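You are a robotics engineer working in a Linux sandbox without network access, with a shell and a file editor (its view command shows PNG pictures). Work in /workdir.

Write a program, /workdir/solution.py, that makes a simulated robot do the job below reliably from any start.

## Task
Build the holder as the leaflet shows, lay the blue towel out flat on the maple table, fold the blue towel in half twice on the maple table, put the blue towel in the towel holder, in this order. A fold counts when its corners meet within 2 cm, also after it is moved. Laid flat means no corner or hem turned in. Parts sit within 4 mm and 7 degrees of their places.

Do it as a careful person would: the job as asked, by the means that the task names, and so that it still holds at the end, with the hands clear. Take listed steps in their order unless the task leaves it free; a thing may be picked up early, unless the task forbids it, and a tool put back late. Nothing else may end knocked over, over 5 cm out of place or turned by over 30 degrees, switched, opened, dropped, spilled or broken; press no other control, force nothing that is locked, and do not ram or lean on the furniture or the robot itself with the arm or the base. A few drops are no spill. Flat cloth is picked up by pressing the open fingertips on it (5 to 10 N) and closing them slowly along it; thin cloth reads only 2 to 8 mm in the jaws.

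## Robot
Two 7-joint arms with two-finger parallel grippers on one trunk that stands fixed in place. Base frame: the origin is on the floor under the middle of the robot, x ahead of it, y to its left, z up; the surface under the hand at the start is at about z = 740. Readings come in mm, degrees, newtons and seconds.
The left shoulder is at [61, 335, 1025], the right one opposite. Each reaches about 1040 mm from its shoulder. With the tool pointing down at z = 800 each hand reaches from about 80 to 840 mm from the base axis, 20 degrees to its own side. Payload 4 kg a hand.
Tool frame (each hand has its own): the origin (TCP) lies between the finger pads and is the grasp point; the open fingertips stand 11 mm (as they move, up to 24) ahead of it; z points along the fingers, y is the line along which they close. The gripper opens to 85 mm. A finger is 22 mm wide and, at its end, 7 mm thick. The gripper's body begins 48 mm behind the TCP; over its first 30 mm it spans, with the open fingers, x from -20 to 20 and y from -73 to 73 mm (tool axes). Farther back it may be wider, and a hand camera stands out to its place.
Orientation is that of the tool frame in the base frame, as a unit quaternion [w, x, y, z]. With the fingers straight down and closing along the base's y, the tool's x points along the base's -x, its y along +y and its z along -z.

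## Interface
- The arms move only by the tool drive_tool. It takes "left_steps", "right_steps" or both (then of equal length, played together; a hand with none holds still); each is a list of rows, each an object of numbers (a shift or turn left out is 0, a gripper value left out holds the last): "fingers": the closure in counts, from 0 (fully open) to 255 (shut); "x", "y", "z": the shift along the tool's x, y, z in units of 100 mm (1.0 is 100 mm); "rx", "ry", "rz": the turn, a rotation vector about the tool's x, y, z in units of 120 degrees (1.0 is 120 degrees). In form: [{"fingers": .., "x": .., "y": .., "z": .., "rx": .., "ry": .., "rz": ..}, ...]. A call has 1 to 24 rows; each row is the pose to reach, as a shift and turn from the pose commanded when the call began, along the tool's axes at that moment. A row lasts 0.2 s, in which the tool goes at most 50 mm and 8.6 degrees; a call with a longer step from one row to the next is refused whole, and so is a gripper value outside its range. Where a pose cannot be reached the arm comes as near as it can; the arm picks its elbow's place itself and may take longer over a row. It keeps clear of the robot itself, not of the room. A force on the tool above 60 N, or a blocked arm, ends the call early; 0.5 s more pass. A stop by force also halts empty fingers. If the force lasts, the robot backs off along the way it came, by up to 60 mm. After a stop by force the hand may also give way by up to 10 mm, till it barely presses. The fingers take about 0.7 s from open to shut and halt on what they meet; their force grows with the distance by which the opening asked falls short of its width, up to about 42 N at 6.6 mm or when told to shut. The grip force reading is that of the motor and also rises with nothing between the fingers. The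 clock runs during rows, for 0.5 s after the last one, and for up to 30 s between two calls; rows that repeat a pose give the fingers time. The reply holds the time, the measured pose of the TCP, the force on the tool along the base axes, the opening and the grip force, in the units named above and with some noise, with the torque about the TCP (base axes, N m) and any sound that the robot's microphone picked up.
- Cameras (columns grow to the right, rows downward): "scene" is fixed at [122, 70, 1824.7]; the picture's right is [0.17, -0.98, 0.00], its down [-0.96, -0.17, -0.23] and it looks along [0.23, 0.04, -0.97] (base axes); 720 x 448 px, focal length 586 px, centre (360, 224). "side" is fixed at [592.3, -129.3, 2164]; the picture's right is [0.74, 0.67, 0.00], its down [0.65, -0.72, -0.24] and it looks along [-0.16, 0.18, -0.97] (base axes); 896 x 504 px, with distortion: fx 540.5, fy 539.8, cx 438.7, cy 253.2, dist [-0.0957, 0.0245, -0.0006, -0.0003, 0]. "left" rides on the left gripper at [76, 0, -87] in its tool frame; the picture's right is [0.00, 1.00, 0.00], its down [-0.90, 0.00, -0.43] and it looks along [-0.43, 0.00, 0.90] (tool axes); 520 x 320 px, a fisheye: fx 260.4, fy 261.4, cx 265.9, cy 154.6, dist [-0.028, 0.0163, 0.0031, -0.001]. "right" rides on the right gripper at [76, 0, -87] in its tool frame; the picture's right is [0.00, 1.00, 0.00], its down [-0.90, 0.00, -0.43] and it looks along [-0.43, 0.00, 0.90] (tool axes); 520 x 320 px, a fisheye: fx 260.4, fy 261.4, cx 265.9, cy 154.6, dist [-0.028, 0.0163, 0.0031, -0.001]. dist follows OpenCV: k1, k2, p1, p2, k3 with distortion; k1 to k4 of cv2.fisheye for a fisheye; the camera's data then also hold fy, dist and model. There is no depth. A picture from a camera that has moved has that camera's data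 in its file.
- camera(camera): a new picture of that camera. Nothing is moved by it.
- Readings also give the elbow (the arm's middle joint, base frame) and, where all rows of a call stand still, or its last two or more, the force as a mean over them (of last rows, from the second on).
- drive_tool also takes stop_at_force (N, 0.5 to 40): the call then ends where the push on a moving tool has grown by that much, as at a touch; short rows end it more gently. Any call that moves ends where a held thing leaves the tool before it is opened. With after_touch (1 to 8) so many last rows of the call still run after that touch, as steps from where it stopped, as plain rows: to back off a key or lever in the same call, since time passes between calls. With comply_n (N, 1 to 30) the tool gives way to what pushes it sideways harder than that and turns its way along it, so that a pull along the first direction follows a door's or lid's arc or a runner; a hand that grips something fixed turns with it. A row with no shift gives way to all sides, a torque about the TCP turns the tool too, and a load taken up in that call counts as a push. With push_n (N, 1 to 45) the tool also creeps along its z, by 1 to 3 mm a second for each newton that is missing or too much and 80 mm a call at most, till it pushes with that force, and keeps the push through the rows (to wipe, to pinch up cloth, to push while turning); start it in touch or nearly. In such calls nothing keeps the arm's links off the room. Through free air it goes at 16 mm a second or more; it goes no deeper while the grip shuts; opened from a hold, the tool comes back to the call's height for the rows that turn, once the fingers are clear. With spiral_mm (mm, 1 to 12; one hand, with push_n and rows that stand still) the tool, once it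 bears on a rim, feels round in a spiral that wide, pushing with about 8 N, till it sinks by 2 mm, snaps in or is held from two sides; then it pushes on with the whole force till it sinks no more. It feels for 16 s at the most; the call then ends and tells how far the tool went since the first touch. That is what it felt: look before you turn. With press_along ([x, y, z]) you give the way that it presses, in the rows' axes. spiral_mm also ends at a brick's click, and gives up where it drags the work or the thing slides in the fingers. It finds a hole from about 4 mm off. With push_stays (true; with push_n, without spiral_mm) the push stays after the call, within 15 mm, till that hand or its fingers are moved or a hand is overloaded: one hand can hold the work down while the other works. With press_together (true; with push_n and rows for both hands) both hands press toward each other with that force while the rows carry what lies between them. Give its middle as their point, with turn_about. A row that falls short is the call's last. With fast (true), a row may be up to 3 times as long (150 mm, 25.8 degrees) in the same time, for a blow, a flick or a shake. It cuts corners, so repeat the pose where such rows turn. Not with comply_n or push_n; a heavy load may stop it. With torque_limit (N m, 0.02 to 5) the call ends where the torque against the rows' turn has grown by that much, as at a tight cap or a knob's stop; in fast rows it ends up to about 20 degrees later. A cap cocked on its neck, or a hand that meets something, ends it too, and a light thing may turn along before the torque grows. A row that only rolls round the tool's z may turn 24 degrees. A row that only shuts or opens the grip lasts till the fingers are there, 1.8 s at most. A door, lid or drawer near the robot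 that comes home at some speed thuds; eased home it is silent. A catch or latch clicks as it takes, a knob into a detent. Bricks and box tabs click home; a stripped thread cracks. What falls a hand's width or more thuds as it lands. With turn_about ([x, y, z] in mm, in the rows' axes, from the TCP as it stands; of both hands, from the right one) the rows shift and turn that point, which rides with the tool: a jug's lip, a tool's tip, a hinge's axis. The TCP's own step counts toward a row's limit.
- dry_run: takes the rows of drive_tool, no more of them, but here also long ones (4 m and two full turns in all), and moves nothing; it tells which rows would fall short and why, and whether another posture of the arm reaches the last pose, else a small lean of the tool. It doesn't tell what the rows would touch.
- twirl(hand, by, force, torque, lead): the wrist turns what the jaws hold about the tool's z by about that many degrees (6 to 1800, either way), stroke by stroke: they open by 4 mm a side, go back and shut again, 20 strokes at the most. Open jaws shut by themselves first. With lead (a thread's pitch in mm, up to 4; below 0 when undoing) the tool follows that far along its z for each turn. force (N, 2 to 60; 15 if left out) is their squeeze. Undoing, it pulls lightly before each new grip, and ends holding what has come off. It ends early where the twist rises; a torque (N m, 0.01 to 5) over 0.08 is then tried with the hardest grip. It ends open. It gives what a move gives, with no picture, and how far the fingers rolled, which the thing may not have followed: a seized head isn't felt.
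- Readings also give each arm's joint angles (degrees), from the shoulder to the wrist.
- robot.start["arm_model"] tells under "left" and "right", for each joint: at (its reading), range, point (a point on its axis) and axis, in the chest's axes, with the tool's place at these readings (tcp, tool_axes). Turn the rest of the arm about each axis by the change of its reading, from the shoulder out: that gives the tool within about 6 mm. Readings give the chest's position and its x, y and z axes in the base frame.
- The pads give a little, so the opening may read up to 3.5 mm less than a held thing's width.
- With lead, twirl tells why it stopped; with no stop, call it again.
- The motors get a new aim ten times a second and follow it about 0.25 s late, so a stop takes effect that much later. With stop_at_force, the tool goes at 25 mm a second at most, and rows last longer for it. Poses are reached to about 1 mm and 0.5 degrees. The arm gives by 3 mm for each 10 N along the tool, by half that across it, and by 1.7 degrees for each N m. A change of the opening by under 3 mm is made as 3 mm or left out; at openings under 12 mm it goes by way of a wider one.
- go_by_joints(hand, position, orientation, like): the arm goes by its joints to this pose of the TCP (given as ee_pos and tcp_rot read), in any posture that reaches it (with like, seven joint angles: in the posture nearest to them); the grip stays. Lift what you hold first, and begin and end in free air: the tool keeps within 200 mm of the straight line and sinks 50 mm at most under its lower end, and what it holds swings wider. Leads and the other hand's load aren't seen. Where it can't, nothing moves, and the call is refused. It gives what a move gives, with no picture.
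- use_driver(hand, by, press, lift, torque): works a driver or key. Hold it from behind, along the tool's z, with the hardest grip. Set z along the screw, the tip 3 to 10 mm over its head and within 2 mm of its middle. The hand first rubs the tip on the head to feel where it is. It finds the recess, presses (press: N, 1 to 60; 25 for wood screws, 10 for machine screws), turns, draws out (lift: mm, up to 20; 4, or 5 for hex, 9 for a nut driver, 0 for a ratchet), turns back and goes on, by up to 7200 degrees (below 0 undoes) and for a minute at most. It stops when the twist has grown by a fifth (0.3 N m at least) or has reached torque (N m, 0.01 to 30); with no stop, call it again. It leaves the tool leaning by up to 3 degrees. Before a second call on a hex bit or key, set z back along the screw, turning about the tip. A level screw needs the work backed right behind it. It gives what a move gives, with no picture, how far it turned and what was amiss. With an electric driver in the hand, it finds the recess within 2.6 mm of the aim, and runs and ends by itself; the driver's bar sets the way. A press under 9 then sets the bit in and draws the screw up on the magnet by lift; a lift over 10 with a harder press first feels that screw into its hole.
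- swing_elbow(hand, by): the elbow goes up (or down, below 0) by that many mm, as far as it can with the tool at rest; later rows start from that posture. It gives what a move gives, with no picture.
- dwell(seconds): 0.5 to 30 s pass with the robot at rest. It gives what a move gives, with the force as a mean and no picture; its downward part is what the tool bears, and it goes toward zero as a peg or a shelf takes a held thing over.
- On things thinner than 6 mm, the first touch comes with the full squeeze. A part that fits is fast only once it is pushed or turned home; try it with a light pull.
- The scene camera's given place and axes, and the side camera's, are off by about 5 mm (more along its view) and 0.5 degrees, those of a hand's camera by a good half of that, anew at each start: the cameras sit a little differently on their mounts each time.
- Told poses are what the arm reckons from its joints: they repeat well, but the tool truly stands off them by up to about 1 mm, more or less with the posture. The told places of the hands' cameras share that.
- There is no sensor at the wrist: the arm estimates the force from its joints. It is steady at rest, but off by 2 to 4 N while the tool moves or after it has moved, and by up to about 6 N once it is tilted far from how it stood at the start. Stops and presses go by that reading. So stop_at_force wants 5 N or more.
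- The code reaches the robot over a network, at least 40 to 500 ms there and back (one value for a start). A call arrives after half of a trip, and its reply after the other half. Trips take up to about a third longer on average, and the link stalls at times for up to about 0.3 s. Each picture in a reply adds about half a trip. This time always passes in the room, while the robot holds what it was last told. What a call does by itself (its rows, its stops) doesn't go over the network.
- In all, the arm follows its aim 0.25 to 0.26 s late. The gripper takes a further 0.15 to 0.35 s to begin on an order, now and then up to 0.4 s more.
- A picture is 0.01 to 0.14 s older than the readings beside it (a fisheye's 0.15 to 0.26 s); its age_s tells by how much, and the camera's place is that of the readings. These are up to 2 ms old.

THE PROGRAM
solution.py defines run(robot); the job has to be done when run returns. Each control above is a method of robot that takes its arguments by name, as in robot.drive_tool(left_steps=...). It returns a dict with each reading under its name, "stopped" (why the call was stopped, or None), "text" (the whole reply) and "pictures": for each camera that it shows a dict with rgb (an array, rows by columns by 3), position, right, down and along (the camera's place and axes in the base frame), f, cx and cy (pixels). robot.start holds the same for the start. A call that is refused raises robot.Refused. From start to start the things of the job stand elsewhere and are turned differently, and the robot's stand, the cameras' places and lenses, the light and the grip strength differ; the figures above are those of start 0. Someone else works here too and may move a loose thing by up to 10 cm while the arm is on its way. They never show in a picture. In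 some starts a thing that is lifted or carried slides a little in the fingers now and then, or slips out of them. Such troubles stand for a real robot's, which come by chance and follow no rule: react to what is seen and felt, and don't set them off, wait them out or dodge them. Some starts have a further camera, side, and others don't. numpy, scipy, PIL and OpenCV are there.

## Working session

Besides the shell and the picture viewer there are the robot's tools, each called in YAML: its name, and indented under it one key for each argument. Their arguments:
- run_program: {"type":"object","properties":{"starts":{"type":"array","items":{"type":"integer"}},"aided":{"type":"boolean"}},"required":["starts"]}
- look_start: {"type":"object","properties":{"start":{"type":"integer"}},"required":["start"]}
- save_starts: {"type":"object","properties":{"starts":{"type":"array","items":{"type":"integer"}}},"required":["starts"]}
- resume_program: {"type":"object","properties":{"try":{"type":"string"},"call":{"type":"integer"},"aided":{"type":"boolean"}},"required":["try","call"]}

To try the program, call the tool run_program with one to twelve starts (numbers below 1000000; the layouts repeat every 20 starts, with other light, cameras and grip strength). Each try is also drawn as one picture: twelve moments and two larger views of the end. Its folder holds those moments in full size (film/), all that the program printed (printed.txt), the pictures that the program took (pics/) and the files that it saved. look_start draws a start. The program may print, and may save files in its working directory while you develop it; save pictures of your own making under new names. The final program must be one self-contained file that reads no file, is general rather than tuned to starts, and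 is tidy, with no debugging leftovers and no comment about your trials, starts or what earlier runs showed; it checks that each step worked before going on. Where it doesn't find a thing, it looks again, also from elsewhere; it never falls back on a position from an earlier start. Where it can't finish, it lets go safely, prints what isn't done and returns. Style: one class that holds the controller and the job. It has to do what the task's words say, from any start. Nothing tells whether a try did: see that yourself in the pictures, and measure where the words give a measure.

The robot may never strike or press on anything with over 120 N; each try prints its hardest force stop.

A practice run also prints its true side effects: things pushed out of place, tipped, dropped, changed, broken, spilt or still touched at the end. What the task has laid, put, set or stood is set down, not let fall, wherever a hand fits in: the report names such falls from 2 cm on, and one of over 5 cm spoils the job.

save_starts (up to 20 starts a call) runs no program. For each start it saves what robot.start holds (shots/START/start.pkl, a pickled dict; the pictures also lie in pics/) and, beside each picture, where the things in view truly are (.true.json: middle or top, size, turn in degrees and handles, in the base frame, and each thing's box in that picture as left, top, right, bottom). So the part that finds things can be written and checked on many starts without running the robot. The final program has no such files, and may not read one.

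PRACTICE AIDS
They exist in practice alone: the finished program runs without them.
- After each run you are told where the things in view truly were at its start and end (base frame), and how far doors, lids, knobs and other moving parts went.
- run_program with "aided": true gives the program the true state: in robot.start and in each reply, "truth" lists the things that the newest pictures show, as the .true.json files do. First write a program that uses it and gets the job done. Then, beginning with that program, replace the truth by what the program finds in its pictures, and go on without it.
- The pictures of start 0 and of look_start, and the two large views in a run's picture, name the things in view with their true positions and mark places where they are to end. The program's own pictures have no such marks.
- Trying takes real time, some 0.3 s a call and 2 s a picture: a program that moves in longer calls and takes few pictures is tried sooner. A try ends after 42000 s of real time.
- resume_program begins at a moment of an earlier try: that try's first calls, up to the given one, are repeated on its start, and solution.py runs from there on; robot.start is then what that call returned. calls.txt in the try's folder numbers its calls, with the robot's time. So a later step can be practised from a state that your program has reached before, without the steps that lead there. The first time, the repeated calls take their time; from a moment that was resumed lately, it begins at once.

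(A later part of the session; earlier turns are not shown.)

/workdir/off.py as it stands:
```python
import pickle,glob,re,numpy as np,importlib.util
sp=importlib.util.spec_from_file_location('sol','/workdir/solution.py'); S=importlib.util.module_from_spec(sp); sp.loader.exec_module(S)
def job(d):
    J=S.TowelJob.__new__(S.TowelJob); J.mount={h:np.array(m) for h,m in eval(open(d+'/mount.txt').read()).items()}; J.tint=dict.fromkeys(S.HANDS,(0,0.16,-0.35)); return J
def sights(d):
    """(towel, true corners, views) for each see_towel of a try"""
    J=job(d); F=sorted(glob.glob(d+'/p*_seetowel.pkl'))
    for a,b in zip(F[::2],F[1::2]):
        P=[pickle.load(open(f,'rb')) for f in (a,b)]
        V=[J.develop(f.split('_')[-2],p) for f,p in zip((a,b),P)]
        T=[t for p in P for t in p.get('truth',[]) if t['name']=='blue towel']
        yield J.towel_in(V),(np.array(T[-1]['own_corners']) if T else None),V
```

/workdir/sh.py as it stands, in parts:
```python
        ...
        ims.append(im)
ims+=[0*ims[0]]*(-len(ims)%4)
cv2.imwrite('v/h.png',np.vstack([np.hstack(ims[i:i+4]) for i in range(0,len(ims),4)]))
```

```bash
cd /workdir; rm -f /tmp/mock/say.txt; python mock.py 0 >/dev/null; grep -E "BEGIN|SEE|HOLDER|FORCED|SLIP" /tmp/mock/say.txt | cut -c1-110 | head -24; cat /tmp/mock/V.txt
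```

```text
SEE p13 stray 3 gaps [3. 1. 1. 1.] sides [274. 389. 273. 390.] mid [390. 136.] | open 0.27 top 750 L 0 0 S 0 0
BEGIN 1 #28 t40(4) 
SEE p15 stray 2 gaps [0. 1. 1. 0.] sides [274. 194. 272. 192.] mid [410. 116.] | open 0.27 top 750 L 0 0 S 0 0
BEGIN 2 #48 t81(5) 
SEE p18 stray 2 gaps [0. 0. 1. 0.] sides [192. 134. 193. 134.] mid [426. 107.] | open 0.27 top 750 L 0 0 S 0 0
BEGIN 3 #69 t117(6) 
SEE p21 stray 2 gaps [0. 0. 0. 1.] sides [193. 134. 192. 134.] mid [430. 107.] | open 0.27 top 750 L 0 0 S 0 0
BEGIN 4 #90 t151(6) 
SEE p25 stray 2 gaps [1. 1. 1. 1.] sides [192. 135. 193. 135.] mid [ 371. -215.] | open 0.27 top 750 L 0 0 S 0
BEGIN 5 #117 t193(7) 
IN HOLDER True #117 t193(7) 
FORCED holder #117 t193(7) 
SEE p27 stray 2 gaps [2. 0. 2. 1.] sides [196. 134. 196. 133.] mid [ 365. -236.] | open 0.27 top 750 L 0 0 S 0
BEGIN F #121 t198(8) 
SEE p29 stray 2 gaps [2. 0. 2. 1.] sides [196. 134. 196. 133.] mid [ 365. -236.] | open 0.27 top 750 L 0 0 S 0
BEGIN F #142 t247(8) 
SEE p31 stray 2 gaps [2. 0. 2. 1.] sides [196. 134. 196. 133.] mid [ 365. -236.] | open 0.27 top 750 L 0 0 S 0
BEGIN F #163 t297(9) 
SEE p33 stray 2 gaps [2. 0. 2. 1.] sides [196. 134. 196. 133.] mid [ 365. -236.] | open 0.27 top 750 L 0 0 S 0
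BEGIN F #184 t346(10) 
SEE p35 stray 2 gaps [2. 0. 2. 1.] sides [196. 134. 196. 133.] mid [ 365. -236.] | open 0.27 top 750 L 0 0 S 0
BEGIN F #205 t396(10) 
SEE p37 stray 2 gaps [2. 0. 2. 1.] sides [196. 134. 196. 133.] mid [ 365. -236.] | open 0.27 top 750 L 0 0 S 0
BEGIN F #226 t445(11) 
'holder'
```

run_program:
  starts: [444,445,446,447,448,449,450,451,452,453,454,455]
  aided: true

```text
start 444: the program ran to its end; ended at 664 s after 323 calls; force stops 0; side effects: none; picture: runs/090_start444/film.png
truly, at the start (base frame, mm): towel holder middle [399.0, -226.0, 749.0], turned -64.0 degrees; side slat middle [366.0, 507.0, 782.0], turned -88.0 degrees; side slat middle [367.0, 467.0, 782.0], turned -88.0 degrees; cross slat middle [369.0, 427.0, 786.0], turned -88.0 degrees; blue towel middle [382.0, 136.0, 761.0], its own corners [[458.0, 46.0, 741.0], [402.0, 133.0, 741.0], [352.0, 297.0, 741.0], [470.0, 141.0, 741.0]], 27% lying open; maple table top [585.0, 120.0, 740.0], turned -90.0 degrees; towel holder top [383.0, -234.0, 759.0], turned -64.0 degrees; slat board middle [367.0, 467.0, 754.0], turned -88.0 degrees; towel holder leaflet middle [693.0, 120.0, 873.0], turned -90.0 degrees
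truly, at the end (base frame, mm): towel holder middle [399.0, -226.0, 749.0], turned -64.0 degrees; side slat middle [366.0, 507.0, 782.0], turned -88.0 degrees; side slat middle [367.0, 467.0, 782.0], turned -88.0 degrees; cross slat middle [369.0, 427.0, 786.0], turned -88.0 degrees; blue towel middle [429.0, 77.0, 751.0], its own corners [[468.0, 215.0, 742.0], [476.0, 269.0, 751.0], [308.0, -30.0, 769.0], [526.0, -24.0, 741.0]], 36% lying open; maple table top [585.0, 120.0, 740.0], turned -90.0 degrees; towel holder top [383.0, -234.0, 759.0], turned -64.0 degrees; towel holder leaflet middle [693.0, 120.0, 873.0], turned -90.0 degrees; slat board middle [367.0, 467.0, 754.0], turned -88.0 degrees

start 445: the program ran to its end; ended at 684 s after 334 calls; force stops 0; side effects: none; picture: runs/090_start445/film.png
truly, at the start (base frame, mm): towel holder middle [375.0, -223.0, 749.0], turned -77.0 degrees; side slat middle [369.0, 501.0, 782.0], turned -93.0 degrees; side slat middle [367.0, 461.0, 782.0], turned -93.0 degrees; cross slat middle [364.0, 421.0, 786.0], turned -93.0 degrees; blue towel middle [382.0, 136.0, 761.0], its own corners [[458.0, 46.0, 741.0], [402.0, 133.0, 741.0], [352.0, 297.0, 741.0], [470.0, 141.0, 741.0]], 27% lying open; maple table top [585.0, 120.0, 740.0], turned -90.0 degrees; towel holder top [358.0, -227.0, 759.0], turned -77.0 degrees; slat board middle [367.0, 461.0, 754.0], turned -93.0 degrees; towel holder leaflet middle [703.0, 141.0, 873.0], turned -93.0 degrees
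truly, at the end (base frame, mm): towel holder middle [375.0, -223.0, 749.0], turned -77.0 degrees; side slat middle [369.0, 501.0, 782.0], turned -93.0 degrees; side slat middle [367.0, 461.0, 782.0], turned -93.0 degrees; cross slat middle [364.0, 421.0, 786.0], turned -93.0 degrees; blue towel middle [353.0, -216.0, 763.0], its own corners [[249.0, -182.0, 760.0], [249.0, -172.0, 767.0], [248.0, -166.0, 761.0], [250.0, -168.0, 760.0]], 26% lying open; maple table top [585.0, 120.0, 740.0], turned -90.0 degrees; towel holder top [358.0, -227.0, 759.0], turned -77.0 degrees; towel holder leaflet middle [703.0, 141.0, 873.0], turned -93.0 degrees; slat board middle [367.0, 461.0, 754.0], turned -93.0 degrees

start 446: the program ran to its end; ended at 643 s after 318 calls; force stops 0; side effects: none; picture: runs/090_start446/film.png
truly, at the start (base frame, mm): towel holder middle [388.0, -199.0, 749.0], turned -70.0 degrees; side slat middle [391.0, 501.0, 782.0], turned -91.0 degrees; side slat middle [390.0, 461.0, 782.0], turned -91.0 degrees; cross slat middle [389.0, 421.0, 786.0], turned -91.0 degrees; blue towel middle [382.0, 136.0, 761.0], its own corners [[458.0, 46.0, 741.0], [402.0, 133.0, 741.0], [352.0, 297.0, 741.0], [470.0, 141.0, 741.0]], 27% lying open; maple table top [585.0, 120.0, 740.0], turned -90.0 degrees; towel holder top [371.0, -205.0, 759.0], turned -70.0 degrees; slat board middle [390.0, 461.0, 754.0], turned -91.0 degrees; towel holder leaflet middle [695.0, 98.0, 873.0], turned -93.0 degrees
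truly, at the end (base frame, mm): towel holder middle [388.0, -199.0, 749.0], turned -70.0 degrees; side slat middle [390.0, 501.0, 782.0], turned -91.0 degrees; side slat middle [390.0, 461.0, 782.0], turned -91.0 degrees; cross slat middle [390.0, 421.0, 786.0], turned -91.0 degrees; blue towel middle [468.0, 154.0, 746.0], its own corners [[528.0, 357.0, 741.0], [518.0, 226.0, 742.0], [364.0, -50.0, 741.0], [585.0, 24.0, 751.0]], 63% lying open; maple table top [585.0, 120.0, 740.0], turned -90.0 degrees; towel holder top [371.0, -205.0, 759.0], turned -70.0 degrees; slat board middle [390.0, 461.0, 754.0], turned -91.0 degrees; towel holder leaflet middle [695.0, 98.0, 873.0], turned -93.0 degrees

start 447: the program ran to its end; ended at 571 s after 269 calls; force stops 0; side effects: none; picture: runs/090_start447/film.png
truly, at the start (base frame, mm): towel holder middle [353.0, -201.0, 749.0], turned -89.0 degrees; side slat middle [380.0, 505.0, 782.0], turned -90.0 degrees; side slat middle [380.0, 465.0, 782.0], turned -90.0 degrees; cross slat middle [380.0, 425.0, 786.0], turned -90.0 degrees; blue towel middle [382.0, 136.0, 761.0], its own corners [[458.0, 46.0, 741.0], [402.0, 133.0, 741.0], [352.0, 297.0, 741.0], [470.0, 141.0, 741.0]], 27% lying open; maple table top [585.0, 120.0, 740.0], turned -90.0 degrees; towel holder top [335.0, -201.0, 759.0], turned -89.0 degrees; slat board middle [380.0, 465.0, 754.0], turned -90.0 degrees; towel holder leaflet middle [684.0, 145.0, 873.0], turned -81.0 degrees
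truly, at the end (base frame, mm): towel holder middle [353.0, -201.0, 749.0], turned -89.0 degrees; side slat middle [380.0, 505.0, 782.0], turned -90.0 degrees; side slat middle [380.0, 465.0, 782.0], turned -90.0 degrees; cross slat middle [380.0, 425.0, 786.0], turned -90.0 degrees; blue towel middle [404.0, 152.0, 742.0], its own corners [[267.0, 342.0, 741.0], [537.0, 348.0, 741.0], [538.0, -37.0, 752.0], [275.0, -43.0, 741.0]], 98% lying open; maple table top [585.0, 120.0, 740.0], turned -90.0 degrees; towel holder top [335.0, -201.0, 759.0], turned -89.0 degrees; towel holder leaflet middle [684.0, 145.0, 873.0], turned -81.0 degrees; slat board middle [380.0, 465.0, 754.0], turned -90.0 degrees

start 448: the program ran to its end; ended at 600 s after 268 calls; force stops 0; side effects: none; picture: runs/090_start448/film.png
truly, at the start (base frame, mm): towel holder middle [383.0, -256.0, 749.0], turned -101.0 degrees; side slat middle [380.0, 455.0, 782.0], turned -90.0 degrees; side slat middle [380.0, 415.0, 782.0], turned -90.0 degrees; cross slat middle [380.0, 375.0, 786.0], turned -90.0 degrees; blue towel middle [382.0, 86.0, 761.0], its own corners [[458.0, -4.0, 741.0], [402.0, 83.0, 741.0], [352.0, 247.0, 741.0], [470.0, 91.0, 741.0]], 27% lying open; maple table top [585.0, 70.0, 740.0], turned -90.0 degrees; towel holder top [366.0, -253.0, 759.0], turned -101.0 degrees; slat board middle [380.0, 415.0, 754.0], turned -90.0 degrees; towel holder leaflet middle [722.0, 41.0, 873.0], turned -93.0 degrees
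truly, at the end (base frame, mm): towel holder middle [383.0, -256.0, 749.0], turned -101.0 degrees; side slat middle [380.0, 455.0, 782.0], turned -90.0 degrees; side slat middle [380.0, 415.0, 782.0], turned -90.0 degrees; cross slat middle [380.0, 375.0, 786.0], turned -90.0 degrees; blue towel middle [355.0, 28.0, 752.0], its own corners [[317.0, 108.0, 741.0], [356.0, 96.0, 741.0], [299.0, 82.0, 741.0], [256.0, 64.0, 741.0]], 22% lying open; maple table top [585.0, 70.0, 740.0], turned -90.0 degrees; towel holder top [366.0, -253.0, 759.0], turned -101.0 degrees; slat board middle [380.0, 415.0, 754.0], turned -90.0 degrees; towel holder leaflet middle [722.0, 41.0, 873.0], turned -93.0 degrees

start 449: the program ran to its end; ended at 658 s after 269 calls; force stops 0; side effects: none; picture: runs/090_start449/film.png
truly, at the start (base frame, mm): towel holder middle [400.0, -207.0, 749.0], turned -84.0 degrees; side slat middle [372.0, 500.0, 782.0], turned -91.0 degrees; side slat middle [371.0, 460.0, 782.0], turned -91.0 degrees; cross slat middle [370.0, 420.0, 786.0], turned -91.0 degrees; blue towel middle [382.0, 136.0, 761.0], its own corners [[458.0, 46.0, 741.0], [402.0, 133.0, 741.0], [352.0, 297.0, 741.0], [470.0, 141.0, 741.0]], 27% lying open; maple table top [585.0, 120.0, 740.0], turned -90.0 degrees; towel holder top [383.0, -209.0, 759.0], turned -84.0 degrees; slat board middle [371.0, 460.0, 754.0], turned -91.0 degrees; towel holder leaflet middle [711.0, 125.0, 873.0], turned -85.0 degrees
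truly, at the end (base frame, mm): towel holder middle [400.0, -207.0, 749.0], turned -84.0 degrees; side slat middle [372.0, 500.0, 782.0], turned -91.0 degrees; side slat middle [371.0, 460.0, 782.0], turned -91.0 degrees; cross slat middle [370.0, 420.0, 786.0], turned -91.0 degrees; blue towel middle [424.0, 80.0, 748.0], its own corners [[476.0, -11.0, 743.0], [266.0, -25.0, 742.0], [546.0, -30.0, 741.0], [494.0, 139.0, 742.0]], 41% lying open; maple table top [585.0, 120.0, 740.0], turned -90.0 degrees; towel holder top [383.0, -209.0, 759.0], turned -84.0 degrees; towel holder leaflet middle [711.0, 125.0, 873.0], turned -85.0 degrees; slat board middle [371.0, 460.0, 754.0], turned -91.0 degrees

start 450: the program ran to its end; ended at 616 s after 296 calls; force stops 0; side effects: none; picture: runs/090_start450/film.png
truly, at the start (base frame, mm): towel holder middle [401.0, -218.0, 749.0], turned -89.0 degrees; side slat middle [363.0, 509.0, 782.0], turned -81.0 degrees; side slat middle [369.0, 470.0, 782.0], turned -81.0 degrees; cross slat middle [375.0, 430.0, 786.0], turned -81.0 degrees; blue towel middle [382.0, 136.0, 761.0], its own corners [[458.0, 46.0, 741.0], [402.0, 133.0, 741.0], [352.0, 297.0, 741.0], [470.0, 141.0, 741.0]], 27% lying open; maple table top [585.0, 120.0, 740.0], turned -90.0 degrees; towel holder top [383.0, -219.0, 759.0], turned -89.0 degrees; slat board middle [369.0, 470.0, 754.0], turned -81.0 degrees; towel holder leaflet middle [690.0, 129.0, 873.0], turned -98.0 degrees
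truly, at the end (base frame, mm): towel holder middle [401.0, -218.0, 749.0], turned -89.0 degrees; side slat middle [363.0, 509.0, 782.0], turned -81.0 degrees; side slat middle [369.0, 470.0, 782.0], turned -81.0 degrees; cross slat middle [375.0, 430.0, 786.0], turned -81.0 degrees; blue towel middle [375.0, 59.0, 751.0], its own corners [[321.0, 13.0, 741.0], [381.0, 222.0, 746.0], [487.0, 145.0, 743.0], [463.0, -42.0, 741.0]], 44% lying open; maple table top [585.0, 120.0, 740.0], turned -90.0 degrees; towel holder top [383.0, -219.0, 759.0], turned -89.0 degrees; towel holder leaflet middle [690.0, 129.0, 873.0], turned -98.0 degrees; slat board middle [369.0, 470.0, 754.0], turned -81.0 degrees

start 451: the program ran to its end; ended at 625 s after 277 calls; force stops 0; side effects: none; picture: runs/090_start451/film.png
truly, at the start (base frame, mm): towel holder middle [361.0, -219.0, 749.0], turned -86.0 degrees; side slat middle [405.0, 509.0, 782.0], turned -90.0 degrees; side slat middle [405.0, 469.0, 782.0], turned -90.0 degrees; cross slat middle [405.0, 429.0, 786.0], turned -90.0 degrees; blue towel middle [382.0, 136.0, 761.0], its own corners [[458.0, 46.0, 741.0], [402.0, 133.0, 741.0], [352.0, 297.0, 741.0], [470.0, 141.0, 741.0]], 27% lying open; maple table top [585.0, 120.0, 740.0], turned -90.0 degrees; towel holder top [343.0, -220.0, 759.0], turned -86.0 degrees; slat board middle [405.0, 469.0, 754.0], turned -90.0 degrees; towel holder leaflet middle [697.0, 118.0, 873.0], turned -98.0 degrees; filter base middle [893.0, 564.0, 772.0], turned -87.0 degrees
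truly, at the end (base frame, mm): towel holder middle [361.0, -219.0, 749.0], turned -86.0 degrees; side slat middle [405.0, 509.0, 782.0], turned -90.0 degrees; side slat middle [405.0, 469.0, 782.0], turned -90.0 degrees; cross slat middle [405.0, 429.0, 786.0], turned -90.0 degrees; blue towel middle [490.0, 103.0, 744.0], its own corners [[343.0, 270.0, 741.0], [574.0, 270.0, 756.0], [486.0, -67.0, 741.0], [479.0, -65.0, 741.0]], 68% lying open; maple table top [585.0, 120.0, 740.0], turned -90.0 degrees; towel holder top [343.0, -220.0, 759.0], turned -86.0 degrees; towel holder leaflet middle [697.0, 118.0, 873.0], turned -98.0 degrees; slat board middle [405.0, 469.0, 754.0], turned -90.0 degrees

start 452: the program ran to its end; ended at 601 s after 263 calls; force stops 0; side effects: none; picture: runs/090_start452/film.png
truly, at the start (base frame, mm): towel holder middle [376.0, -229.0, 749.0], turned -81.0 degrees; side slat middle [381.0, 508.0, 782.0], turned -91.0 degrees; side slat middle [380.0, 468.0, 782.0], turned -91.0 degrees; cross slat middle [380.0, 428.0, 786.0], turned -91.0 degrees; blue towel middle [382.0, 136.0, 761.0], its own corners [[458.0, 46.0, 741.0], [402.0, 133.0, 741.0], [352.0, 297.0, 741.0], [470.0, 141.0, 741.0]], 27% lying open; maple table top [585.0, 120.0, 740.0], turned -90.0 degrees; towel holder top [358.0, -232.0, 759.0], turned -81.0 degrees; slat board middle [380.0, 468.0, 754.0], turned -91.0 degrees; towel holder leaflet middle [707.0, 120.0, 873.0], turned -88.0 degrees
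truly, at the end (base frame, mm): towel holder middle [376.0, -229.0, 749.0], turned -81.0 degrees; side slat middle [381.0, 508.0, 782.0], turned -91.0 degrees; side slat middle [380.0, 468.0, 782.0], turned -91.0 degrees; cross slat middle [380.0, 428.0, 786.0], turned -91.0 degrees; blue towel middle [492.0, 92.0, 748.0], its own corners [[507.0, 302.0, 741.0], [347.0, 209.0, 745.0], [463.0, -15.0, 747.0], [476.0, 18.0, 742.0]], 44% lying open; maple table top [585.0, 120.0, 740.0], turned -90.0 degrees; towel holder top [358.0, -232.0, 759.0], turned -81.0 degrees; towel holder leaflet middle [707.0, 120.0, 873.0], turned -88.0 degrees; slat board middle [380.0, 468.0, 754.0], turned -91.0 degrees

start 453: the program ran to its end; ended at 391 s after 205 calls; force stops 0; side effects: none; picture: runs/090_start453/film.png
truly, at the start (base frame, mm): towel holder middle [407.0, -124.0, 749.0], turned -103.0 degrees; side slat middle [367.0, 609.0, 782.0], turned -94.0 degrees; side slat middle [364.0, 569.0, 782.0], turned -94.0 degrees; cross slat middle [361.0, 529.0, 786.0], turned -94.0 degrees; blue towel middle [382.0, 236.0, 761.0], its own corners [[458.0, 146.0, 741.0], [402.0, 233.0, 741.0], [352.0, 397.0, 741.0], [470.0, 241.0, 741.0]], 27% lying open; maple table top [585.0, 220.0, 740.0], turned -90.0 degrees; towel holder top [389.0, -120.0, 759.0], turned -103.0 degrees; slat board middle [364.0, 569.0, 754.0], turned -94.0 degrees; towel holder leaflet middle [692.0, 206.0, 873.0], turned -90.0 degrees
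truly, at the end (base frame, mm): towel holder middle [407.0, -124.0, 749.0], turned -103.0 degrees; side slat middle [367.0, 609.0, 782.0], turned -94.0 degrees; side slat middle [364.0, 569.0, 782.0], turned -94.0 degrees; cross slat middle [361.0, 529.0, 786.0], turned -94.0 degrees; blue towel middle [391.0, -106.0, 763.0], its own corners [[318.0, -14.0, 761.0], [321.0, -17.0, 760.0], [312.0, -34.0, 760.0], [317.0, -19.0, 763.0]], 26% lying open; maple table top [585.0, 220.0, 740.0], turned -90.0 degrees; towel holder top [389.0, -120.0, 759.0], turned -103.0 degrees; slat board middle [364.0, 569.0, 754.0], turned -94.0 degrees

start 454: the program ran to its end; ended at 594 s after 294 calls; force stops 0; side effects: none; picture: runs/090_start454/film.png
truly, at the start (base frame, mm): towel holder middle [355.0, -202.0, 749.0], turned -90.0 degrees; side slat middle [362.0, 506.0, 782.0], turned -94.0 degrees; side slat middle [359.0, 466.0, 782.0], turned -94.0 degrees; cross slat middle [356.0, 426.0, 786.0], turned -94.0 degrees; blue towel middle [382.0, 136.0, 761.0], its own corners [[458.0, 46.0, 741.0], [402.0, 133.0, 741.0], [352.0, 297.0, 741.0], [470.0, 141.0, 741.0]], 27% lying open; maple table top [585.0, 120.0, 740.0], turned -90.0 degrees; towel holder top [337.0, -202.0, 759.0], turned -90.0 degrees; slat board middle [359.0, 466.0, 754.0], turned -94.0 degrees; towel holder leaflet middle [688.0, 108.0, 873.0], turned -99.0 degrees; filter base middle [876.0, 539.0, 772.0], turned -85.0 degrees
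truly, at the end (base frame, mm): towel holder middle [355.0, -202.0, 749.0], turned -90.0 degrees; side slat middle [362.0, 506.0, 782.0], turned -94.0 degrees; side slat middle [359.0, 466.0, 782.0], turned -94.0 degrees; cross slat middle [356.0, 426.0, 786.0], turned -94.0 degrees; blue towel middle [429.0, 181.0, 747.0], its own corners [[482.0, 377.0, 741.0], [372.0, 333.0, 755.0], [536.0, 2.0, 741.0], [446.0, 193.0, 741.0]], 39% lying open; maple table top [585.0, 120.0, 740.0], turned -90.0 degrees; towel holder top [337.0, -202.0, 759.0], turned -90.0 degrees; slat board middle [359.0, 466.0, 754.0], turned -94.0 degrees; towel holder leaflet middle [688.0, 108.0, 873.0], turned -99.0 degrees
Not done: lay out, fold and stow the towel (a hand could not get to its place).

start 455: the program ran to its end; ended at 648 s after 305 calls; force stops 0; side effects: none; picture: runs/090_start455/film.png
truly, at the start (base frame, mm): towel holder middle [367.0, -256.0, 749.0], turned -93.0 degrees; side slat middle [417.0, 450.0, 782.0], turned -102.0 degrees; side slat middle [409.0, 411.0, 782.0], turned -102.0 degrees; cross slat middle [401.0, 372.0, 786.0], turned -102.0 degrees; blue towel middle [382.0, 86.0, 761.0], its own corners [[458.0, -4.0, 741.0], [402.0, 83.0, 741.0], [352.0, 247.0, 741.0], [470.0, 91.0, 741.0]], 27% lying open; maple table top [585.0, 70.0, 740.0], turned -90.0 degrees; towel holder top [349.0, -256.0, 759.0], turned -93.0 degrees; slat board middle [409.0, 411.0, 754.0], turned -102.0 degrees; towel holder leaflet middle [714.0, 58.0, 873.0], turned -87.0 degrees
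truly, at the end (base frame, mm): towel holder middle [367.0, -256.0, 749.0], turned -93.0 degrees; side slat middle [417.0, 450.0, 782.0], turned -102.0 degrees; side slat middle [409.0, 411.0, 782.0], turned -102.0 degrees; cross slat middle [401.0, 372.0, 786.0], turned -102.0 degrees; blue towel middle [427.0, 55.0, 744.0], its own corners [[330.0, 108.0, 741.0], [336.0, 116.0, 757.0], [336.0, 121.0, 744.0], [335.0, 120.0, 743.0]], 26% lying open; maple table top [585.0, 70.0, 740.0], turned -90.0 degrees; towel holder top [349.0, -256.0, 759.0], turned -93.0 degrees; towel holder leaflet middle [714.0, 58.0, 873.0], turned -87.0 degrees; slat board middle [409.0, 411.0, 754.0], turned -102.0 degrees
```

```bash
cd /workdir; python nd.py 090 2>&1 | cut -c1-260
```

```text
444 holder atO#26 37 atO#57 24 
  at1#82 D5 7 at2 -3,2/0,-1 5|275,196,275,196 w6.5/4.0 h[5,8,10] 
   at3#123 M14 c1:5,-4 c2:3,-14 c3:-2,-4 t16 6|197,137,196,141 w6.0/4.5 h[2,5,6] 
   at3#144 M11 c1:5,-7 c2:3,-10 c3:-1,-5 t20 7|197,138,196,141 w6.5/6.0 h[3,6,8] 
   atO#165 M14 c1:4,-5 c2:-1,-14 c3:-2,-7 t22 8|198,138,195,143 atO#187 37 atO#210 21 atO#232 33 atO#257 68 atO#282 45 atO#314 59
445 half atO#26 41 atO#57 13 
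  at1#82 D0 7 at2 0,3/2,2 5|278,196,278,197 atO#102 5 atO#124 8 atO#146 86 atO#171 27 atO#193 37 atS#217 10 
  at1#229 D6 6 at2 -1,-1/3,-2 4|283,195,273,194 w5.6/4.0 h[6,-2,-1] 
   at3#271 M13 c1:-3,7 c2:-2,13 c3:-1,9 t19 5|196,139,196,139 w6.5/4.0 h[4,-4,-1] 
   at4#292 M13 c1:0,6 c2:1,13 c3:2,10 t17 5|197,138,196,140 w4.9/4.0 h[7,-2,-2] 
   4free#312 M16 c1:0,10 c2:-1,16 c3:1,14 t37 
   at5#319 M16 c1:0,10 c2:-1,16 c3:1,14 t37 4|196,126,192,124 
   atF#323 M16 c1:0,10 c2:-1,16 c3:1,14 t37 8|203,148,211,153
446 holder atO#26 38 atO#57 12 
  at1#82 D11 7 at2 -2,2/-3,3 4|278,197,276,195 w5.1/4.0 h[3,3,9] 
   at3#123 M12 c1:6,-5 c2:2,-12 c3:-2,-5 t19 7|198,139,197,140 w6.1/4.5 h[3,5,8] 
   at4#144 M11 c1:4,-5 c2:-1,-11 c3:-1,-5 t20 6|197,139,196,142 w5.1/4.5 h[4,4,8] 
   4free#164 M12 c1:6,-2 c2:4,-11 c3:0,-4 t37 
   at5#171 M12 c1:6,-2 c2:4,-11 c3:0,-4 t37 5|195,137,192,137 
   atF#175 M12 c1:6,-2 c2:4,-11 c3:0,-4 t37 7|211,150,206,154 atO#196 12 atO#218 32 atO#240 24 atO#260 46 atO#282 68 atO#307 32
447 packet atO#29 38 atO#60 16 
  at1#85 D6 6 at2 0,2/2,3 3|276,195,277,194 w5.6/4.0 h[5,8,9] 
   at3#126 M15 c1:6,-7 c2:3,-15 c3:-4,-7 t21 9|194,135,200,143 w5.2/4.3 h[5,9,8] 
   at4#147 M13 c1:4,-6 c2:2,-12 c3:-2,-6 t21 6|196,138,197,143 
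   atO#147 M13 c1:4,-6 c2:2,-12 c3:-2,-6 t21 6|196,138,197,143 atO#169 26 atO#191 14 atS#216 13 atS#228 12 atO#240 11 
  at1#263 D-5 6
448 holder atO#28 42 atO#59 14 
  at1#84 D10 7 at2 2,2/-1,4 4|279,195,275,194 w6.0/3.1 h[6,6,9] 
   at3#126 M13 c1:3,-7 c2:-1,-13 c3:-1,-5 t24 9|195,139,195,141 w6.5/4.4 h[3,4,8] 
   at4#147 M13 c1:4,-4 c2:-3,-12 c3:-1,-6 t23 6|196,139,195,142 w6.0/3.9 h[4,6,8] 
   4free#167 M27 c1:11,-25 c2:-5,-14 c3:-3,-5 t36 
   at5#174 M27 c1:11,-25 c2:-5,-14 c3:-3,-5 t36 6|195,136,191,139 
   atF#178 M27 c1:11,-25 c2:-5,-14 c3:-3,-5 t36 8|212,145,206,153 atO#199 16 atO#228 18 atO#257 16
449 half atO#28 41 atO#59 27 
  at1#84 D9 8 at2 -1,1/0,4 3|278,197,277,194 atO#105 3 atO#127 5 atO#149 22 atO#172 68 atO#201 44 atO#221 79 atO#246 64 atO#269 22
450 holder atO#28 37 atO#59 7 atO#82 12 
  at1#107 D9 4 at2 2,2/0,3 3|278,194,277,193 w5.4/4.1 h[2,5,6] 
   at3#149 M15 c1:3,-4 c2:-1,-15 c3:0,-2 t19 3|197,135,196,139 w6.1/4.8 h[2,5,6] 
   at4#170 M13 c1:-1,-4 c2:-4,-12 c3:-1,-5 t17 7|196,136,198,141 w6.1/4.4 h[1,5,7] 
   4free#190 M13 c1:2,-2 c2:-2,-13 c3:0,-3 t36 
   at5#197 M13 c1:2,-2 c2:-2,-13 c3:0,-3 t36 5|194,137,192,137 
   atF#202 M13 c1:2,-2 c2:-2,-13 c3:0,-3 t36 6|206,143,203,151 
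   atO#223 M58 c1:14,-2 c2:-17,-32 c3:-42,-16 t39 11|147,131,150,143 atO#254 32 atO#285 72
451 packet atO#28 39 atO#60 14 atS#85 17 
  at1#97 D16 6 at2 -2,2/-12,15 3|279,197,277,196 w6.4/4.4 h[15,11,10] 
   at3#138 M24 c1:15,-18 c2:-1,-13 c3:-4,-7 t22 10|199,139,199,140 w6.0/4.8 h[15,9,9] 
   at4#159 M25 c1:16,-19 c2:-3,-14 c3:-3,-8 t23 5|199,139,199,146 
   atO#159 M25 c1:16,-19 c2:-3,-14 c3:-3,-8 t23 5|199,139,199,146 atO#181 35 atO#204 21 atO#226 38 atO#246 15 atO#271 27
452 holder atO#32 38 atO#63 13 
  at1#88 D6 5 at2 2,2/-1,4 2|278,197,277,194 w5.2/4.4 h[5,7,7] 
   at3#129 M14 c1:7,-7 c2:2,-14 c3:-2,-5 t17 9|196,139,199,138 w6.3/4.0 h[4,5,7] 
   at4#150 M12 c1:5,-6 c2:0,-12 c3:-2,-6 t17 5|196,138,199,141 w4.8/4.4 h[3,5,7] 
   4free#170 M15 c1:8,-4 c2:4,-14 c3:0,-3 t36 
   at5#177 M15 c1:8,-4 c2:4,-14 c3:0,-3 t36 5|195,136,194,139 
   atF#181 M15 c1:8,-4 c2:4,-14 c3:0,-3 t36 8|201,148,211,156 atO#202 26 atO#227 19 atO#252 25
453 half atO#28 40 atO#59 30 
  at1#84 D4 8 at2 1,2/3,3 5|274,199,278,193 atO#104 5 at2 -2,1/1,4 3|282,195,272,196 w4.8/3.2 h[2,6,6] 
   at3#146 M17 c1:6,-3 c2:0,-17 c3:-2,-4 t18 4|195,137,198,140 w6.4/3.6 h[1,6,7] 
   at4#167 M14 c1:4,-2 c2:0,-14 c3:-1,-6 t16 4|196,136,196,142 w4.8/4.0 h[0,5,6] 
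   4free#187 M21 c1:3,-3 c2:-6,-20 c3:-1,-5 t36 
   at5#194 M21 c1:3,-3 c2:-6,-20 c3:-1,-5 t36 5|193,137,191,137
454 holder atO#28 36 atO#59 6 atS#84 13 
  at1#96 D11 6 at2 0,2/2,4 3|277,196,281,194 w2.8/3.6 at2 2,-2/4,5 5|278,194,277,198 w3.2/4.0 at2 3,-3/8,7 6|278,193,279,197 w2.4/5.2 atO#174 7 atO#196 39 atO#221 185 atO#242 35 atO#263 98
455 packet atO#28 43 atO#59 9 atS#84 13 
  at1#96 D9 8 at2 1,2/2,2 4|279,197,278,194 w2.8/3.1 at2 5,-3/8,6 8|277,193,280,198 w2.8/3.5 at2 -21,6/30,10 8|275,192,274,194 w3.8/3.8 h[-20,10,9] 
   atO#175 M41 c1:35,19 c2:18,-11 c3:8,-4 t31 16|203,140,201,143 atO#197 25 atS#219 9 
  at1#231 D11 9 at2 11,-14/-1,-1 5|277,197,278,195 w3.8/4.9 h[1,-3,2] 
   at3#273 M25 c1:9,14 c2:8,16 c3:9,15 t20 6|196,139,198,140 w4.5/3.5 h[3,-2,0] 
   at4#294 M19 c1:6,8 c2:6,13 c3:5,12 t17 5|195,139,197,140 
   atO#294 M19 c1:6,8 c2:6,13 c3:5,12 t17 5|195,139,197,140
```

```bash
cd /workdir; for d in runs/090_start*; do echo == $d $(cat $d/V.txt); grep -E "^(SEE|BEGIN|gap|SLIP|FORCED|IN HOLD|[0-9]{3}(\.0)? m)" $d/say.txt | sed -E 's/F\[[^]]*\]//g; s/gaps \[[^]]*\]//; s/ l: \[[^]]*\]//; s/ r: \[[^]]*\]//' | awk '/^SEE/{match($0,/open [0-9.]+/); printf "\n%s ", substr($0,RSTART+5,RLENGTH-5); next} /^BEGIN/{printf "%s%s ", $2,$4; next} /^gap/{printf "gap%s %s %s ", $2,$(NF-1),$NF; next} /^SLIP/{printf "SLIP "; next} /^(FORCED|IN)/{printf "%s %s %s ",$1,$2,$3; next} {printf "%s %s %s ",$1,$2,$3}'; echo; done
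```

```text
== runs/090_start444 'holder'

0.27 Ot48(59) 270.0 m2.66 s0.26 gap139 w3.5 w2.8 
0.83 Ot126(477) 390.0 m4.34 s0.84 gap298 w2.8 w2.8 
0.98 1t174(790) 
0.52 2t220(1038) 
0.28 3t262(1291) 
0.28 3t300(1481) 
0.28 Ot340(1686) 340 m2.44 s0.27 
0.5 Ot388(1898) 390.0 m3.40 s0.50 gap298 w2.8 w3.2 
0.38 Ot434(2178) 390.0 m2.54 s0.38 gap298 w5.5 w2.5 
0.3 Ot478(2454) 390.0 m2.94 s0.30 gap298 w2.8 w2.8 
0.5 Ot526(2761) 390.0 m2.90 s0.50 gap298 w3.2 w2.5 
0.52 Ot574(3066) 340 m2.70 s0.53 gap129 w2.5 w5.5 
0.36 Ot664(3537) 
== runs/090_start445 'half'

0.27 Ot49(59) 270.0 m2.67 s0.27 gap137 w2.3 w2.3 
0.81 Ot130(489) 390.0 m4.39 s0.84 gap298 w2.3 w2.3 
0.99 1t178(809) 
0.53 2t230(1106) FORCED half #102 Ot230(1106) 270.0 m3.85 s0.53 SLIP 
0.48 Ot270(1298) 340 m3.36 s0.49 
0.48 Ot320(1509) 390.0 m2.67 s0.48 gap298 w2.0 w2.3 
0.56 Ot369(1814) 390.0 m3.17 s0.56 gap283 w3.2 w2.3 
0.8 Ot413(2058) 270.0 m3.75 s0.84 gap178 w2.3 w2.3 
0.98 St467(2307) 
0.98 1t491(2373) 
0.52 2t540(2576) 
0.26 3t590(2848) 
0.28 4t628(3029) 
0.26 5t678(3283) IN HOLDER False 
0.26 Ft684(3295) 
== runs/090_start446 'holder'

0.27 Ot48(59) 270.0 m2.67 s0.27 gap138 w3.2 w3.2 
0.69 Ot127(502) 390.0 m4.29 s0.71 gap298 w2.9 w2.9 
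0.99 1t175(818) 
0.53 2t227(1109) 
0.27 3t270(1368) 
0.27 4t307(1577) 
0.27 5t351(1829) IN HOLDER True FORCED holder #171 
0.27 Ft357(1840) 
0.51 Ot414(2124) 390.0 m2.94 s0.52 gap298 w3.5 w7.7 
0.39 Ot458(2384) 390.0 m2.75 s0.40 gap267 w4.0 w1.6 
0.37 Ot502(2627) 340 m3.13 s0.38 
0.37 Ot554(2821) 390.0 m3.01 s0.37 gap298 w2.4 w3.2 
0.57 Ot596(3063) 390.0 m2.86 s0.60 gap298 w1.6 w2.4 
0.63 Ot643(3300) 
== runs/090_start447 'packet'

0.27 Ot60(73) 270.0 m2.66 s0.26 gap139 w2.3 w2.3 
0.82 Ot132(450) 390.0 m3.90 s0.85 gap298 w2.9 w2.9 
0.99 1t183(787) 
0.51 2t234(1076) 
0.27 3t279(1370) 
0.27 4t318(1580) FORCED packet #147 Ot318(1580) 340 m2.45 s0.27 
0.45 Ot372(1818) 390.0 m3.33 s0.45 gap298 w2.3 w4.3 
0.56 Ot416(2065) 390.0 m3.33 s0.59 gap298 w2.3 w3.2 
0.94 St466(2333) 
0.94 St490(2393) 
0.95 Ot517(2464) 270.0 m4.03 s0.97 gap178 w2.3 w2.3 
0.98 1t570(2725) 
== runs/090_start448 'holder'

0.27 Ot53(63) 270.0 m2.77 s0.27 gap137 w2.9 w2.3 
0.78 Ot141(575) 390.0 m4.25 s0.81 gap298 w2.3 w2.3 
0.99 1t192(915) 
0.51 2t261(1208) 
0.26 3t308(1469) 
0.27 4t347(1684) 
0.27 5t395(1921) IN HOLDER True FORCED holder #174 
0.27 Ft400(1932) 
0.2 Ot461(2314) 340 m1.16 s0.20 SLIP 
0.21 Ot527(2790) 340 m2.03 s0.20 SLIP 
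0.22 Ot599(3255) 
== runs/090_start449 'half'

0.27 Ot56(68) 270.0 m2.67 s0.27 gap138 w3.1 w3.1 
0.85 Ot145(555) 390.0 m4.40 s0.88 gap298 w3.1 w2.4 
0.99 1t200(903) 
0.51 2t270(1211) FORCED half #105 Ot270(1211) 270.0 m4.01 s0.52 SLIP 
0.49 Ot321(1466) 340 m3.34 s0.50 
0.27 Ot373(1700) 340 m3.28 s0.26 gap162 w2.4 w6.1 
0.34 Ot432(2046) 340 m2.89 s0.34 SLIP 
0.3 Ot496(2384) 340 m2.66 s0.30 
0.36 Ot549(2638) 390.0 m3.02 s0.36 gap298 w3.1 w6.8 
0.56 Ot602(2969) 270.0 m3.23 s0.58 gap178 w2.4 w2.4 
0.41 Ot657(3242) 
== runs/090_start450 'holder'

0.27 Ot48(60) 270.0 m2.74 s0.26 gap138 w2.7 w2.4 
0.93 Ot125(514) 270.0 m3.97 s0.96 gap178 w2.7 w2.4 
0.96 Ot178(848) 390.0 m3.78 s0.96 gap286 w2.7 w11.2 
0.99 1t224(1145) 
0.5 2t283(1386) 
0.26 3t325(1654) 
0.26 4t363(1837) 
0.26 5t411(2090) IN HOLDER True FORCED holder #197 
0.26 Ft422(2113) 
0.2 Ot471(2434) 340 m1.00 s0.20 gap118 w4.1 w4.8 
0.24 Ot544(2987) 340 m1.77 s0.22 gap118 w3.1 w2.4 
0.44 Ot616(3384) 
== runs/090_start451 'packet'

0.27 Ot53(65) 270.0 m2.68 s0.27 gap138 w2.8 w2.4 
0.81 Ot137(534) 390.0 m3.90 s0.84 gap298 w2.8 w2.4 
0.99 St190(889) 
0.99 1t218(975) 
0.5 2t270(1231) 
0.26 3t319(1536) 
0.26 4t360(1753) FORCED packet #159 Ot360(1753) 340 m2.58 s0.27 
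0.44 Ot421(2032) 390.0 m3.15 s0.43 gap298 w4.0 w3.2 
0.39 Ot470(2334) 390.0 m2.95 s0.41 gap298 w4.0 w2.8 
0.34 Ot518(2613) 340 m2.35 s0.35 
0.45 Ot574(2852) 390.0 m2.83 s0.47 gap298 w2.8 w4.0 
0.68 Ot624(3150) 
== runs/090_start452 'holder'

0.27 Ot59(75) 270.0 m2.68 s0.27 gap138 w2.7 w2.7 
0.79 Ot151(612) 390.0 m4.32 s0.82 gap298 w2.7 w2.7 
0.99 1t207(979) 
0.51 2t263(1251) 
0.26 3t318(1581) 
0.26 4t363(1830) 
0.26 5t420(2125) IN HOLDER True FORCED holder #177 
0.26 Ft426(2139) 
0.4 Ot491(2442) 390.0 m3.11 s0.41 gap279 w4.4 w2.7 
0.53 Ot546(2807) 390.0 m2.96 s0.55 gap251 w2.3 w4.4 
0.44 Ot600(3138) 
== runs/090_start453 'half'

0.27 Ot51(62) 270.0 m2.67 s0.27 gap137 w2.4 w2.8 
0.83 Ot124(492) 390.0 m4.40 s0.85 gap298 w2.4 w2.8 
0.99 1t171(798) 
0.52 2t229(1140) FORCED half #104 Ot229(1140) 270.0 m4.00 s0.52 SLIP 
0.52 2t265(1292) 
0.28 3t307(1538) 
0.27 4t346(1743) 
0.26 5t391(1964) IN HOLDER True 
== runs/090_start454 'holder'

0.27 Ot48(59) 270.0 m2.67 s0.27 gap138 w3.2 w3.2 
0.84 Ot129(483) 390.0 m4.39 s0.87 gap298 w2.8 w2.4 
0.99 St176(777) 
0.99 1t200(858) 
0.51 2t248(1121) SLIP 
0.51 2t289(1344) SLIP 
0.52 2t331(1594) SLIP 
0.51 Ot367(1768) 340 m3.44 s0.53 
0.47 Ot414(1967) 390.0 m2.95 s0.48 gap298 w2.4 w4.0 
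0.33 Ot461(2241) 340 m2.91 s0.32 SLIP 
0.37 Ot501(2402) 340 m2.84 s0.35 SLIP 
0.38 Ot544(2594) 340 m3.13 s0.38 SLIP 
== runs/090_start455 'packet'

0.27 Ot48(60) 270.0 m2.69 s0.27 gap138 w2.8 w2.8 
0.8 Ot132(548) 390.0 m4.39 s0.83 gap298 w2.4 w2.4 
0.99 St178(853) 
0.99 1t203(935) 
0.51 2t257(1229) SLIP 
0.51 2t300(1493) SLIP 
0.51 2t346(1776) 
0.28 Ot390(2055) 340 m2.60 s0.28 
0.59 Ot441(2288) 390.0 m3.36 s0.59 gap298 w2.4 w8.0 
0.97 St483(2497) 
0.97 1t505(2566) 
0.5 2t567(2825) 
0.26 3t611(3072) 
0.26 4t648(3243) FORCED packet #294 Ot648(3243) 
```

```bash
cd /workdir; sed -i 's/ims+=\[0\*ims\[0\]\]\*(-len(ims)%4)/ims+=[0*ims[0]]*(-len(ims)%6)/; s/np.hstack(ims\[i:i+4\]) for i in range(0,len(ims),4)/np.hstack(ims[i:i+6]) for i in range(0,len(ims),6)/' sh.py; python sh.py 90 444:7:12 446:7:12 451:7:12 449:4:9 445:4:7 447:6:7 && echo ok
```

```text
ok
```

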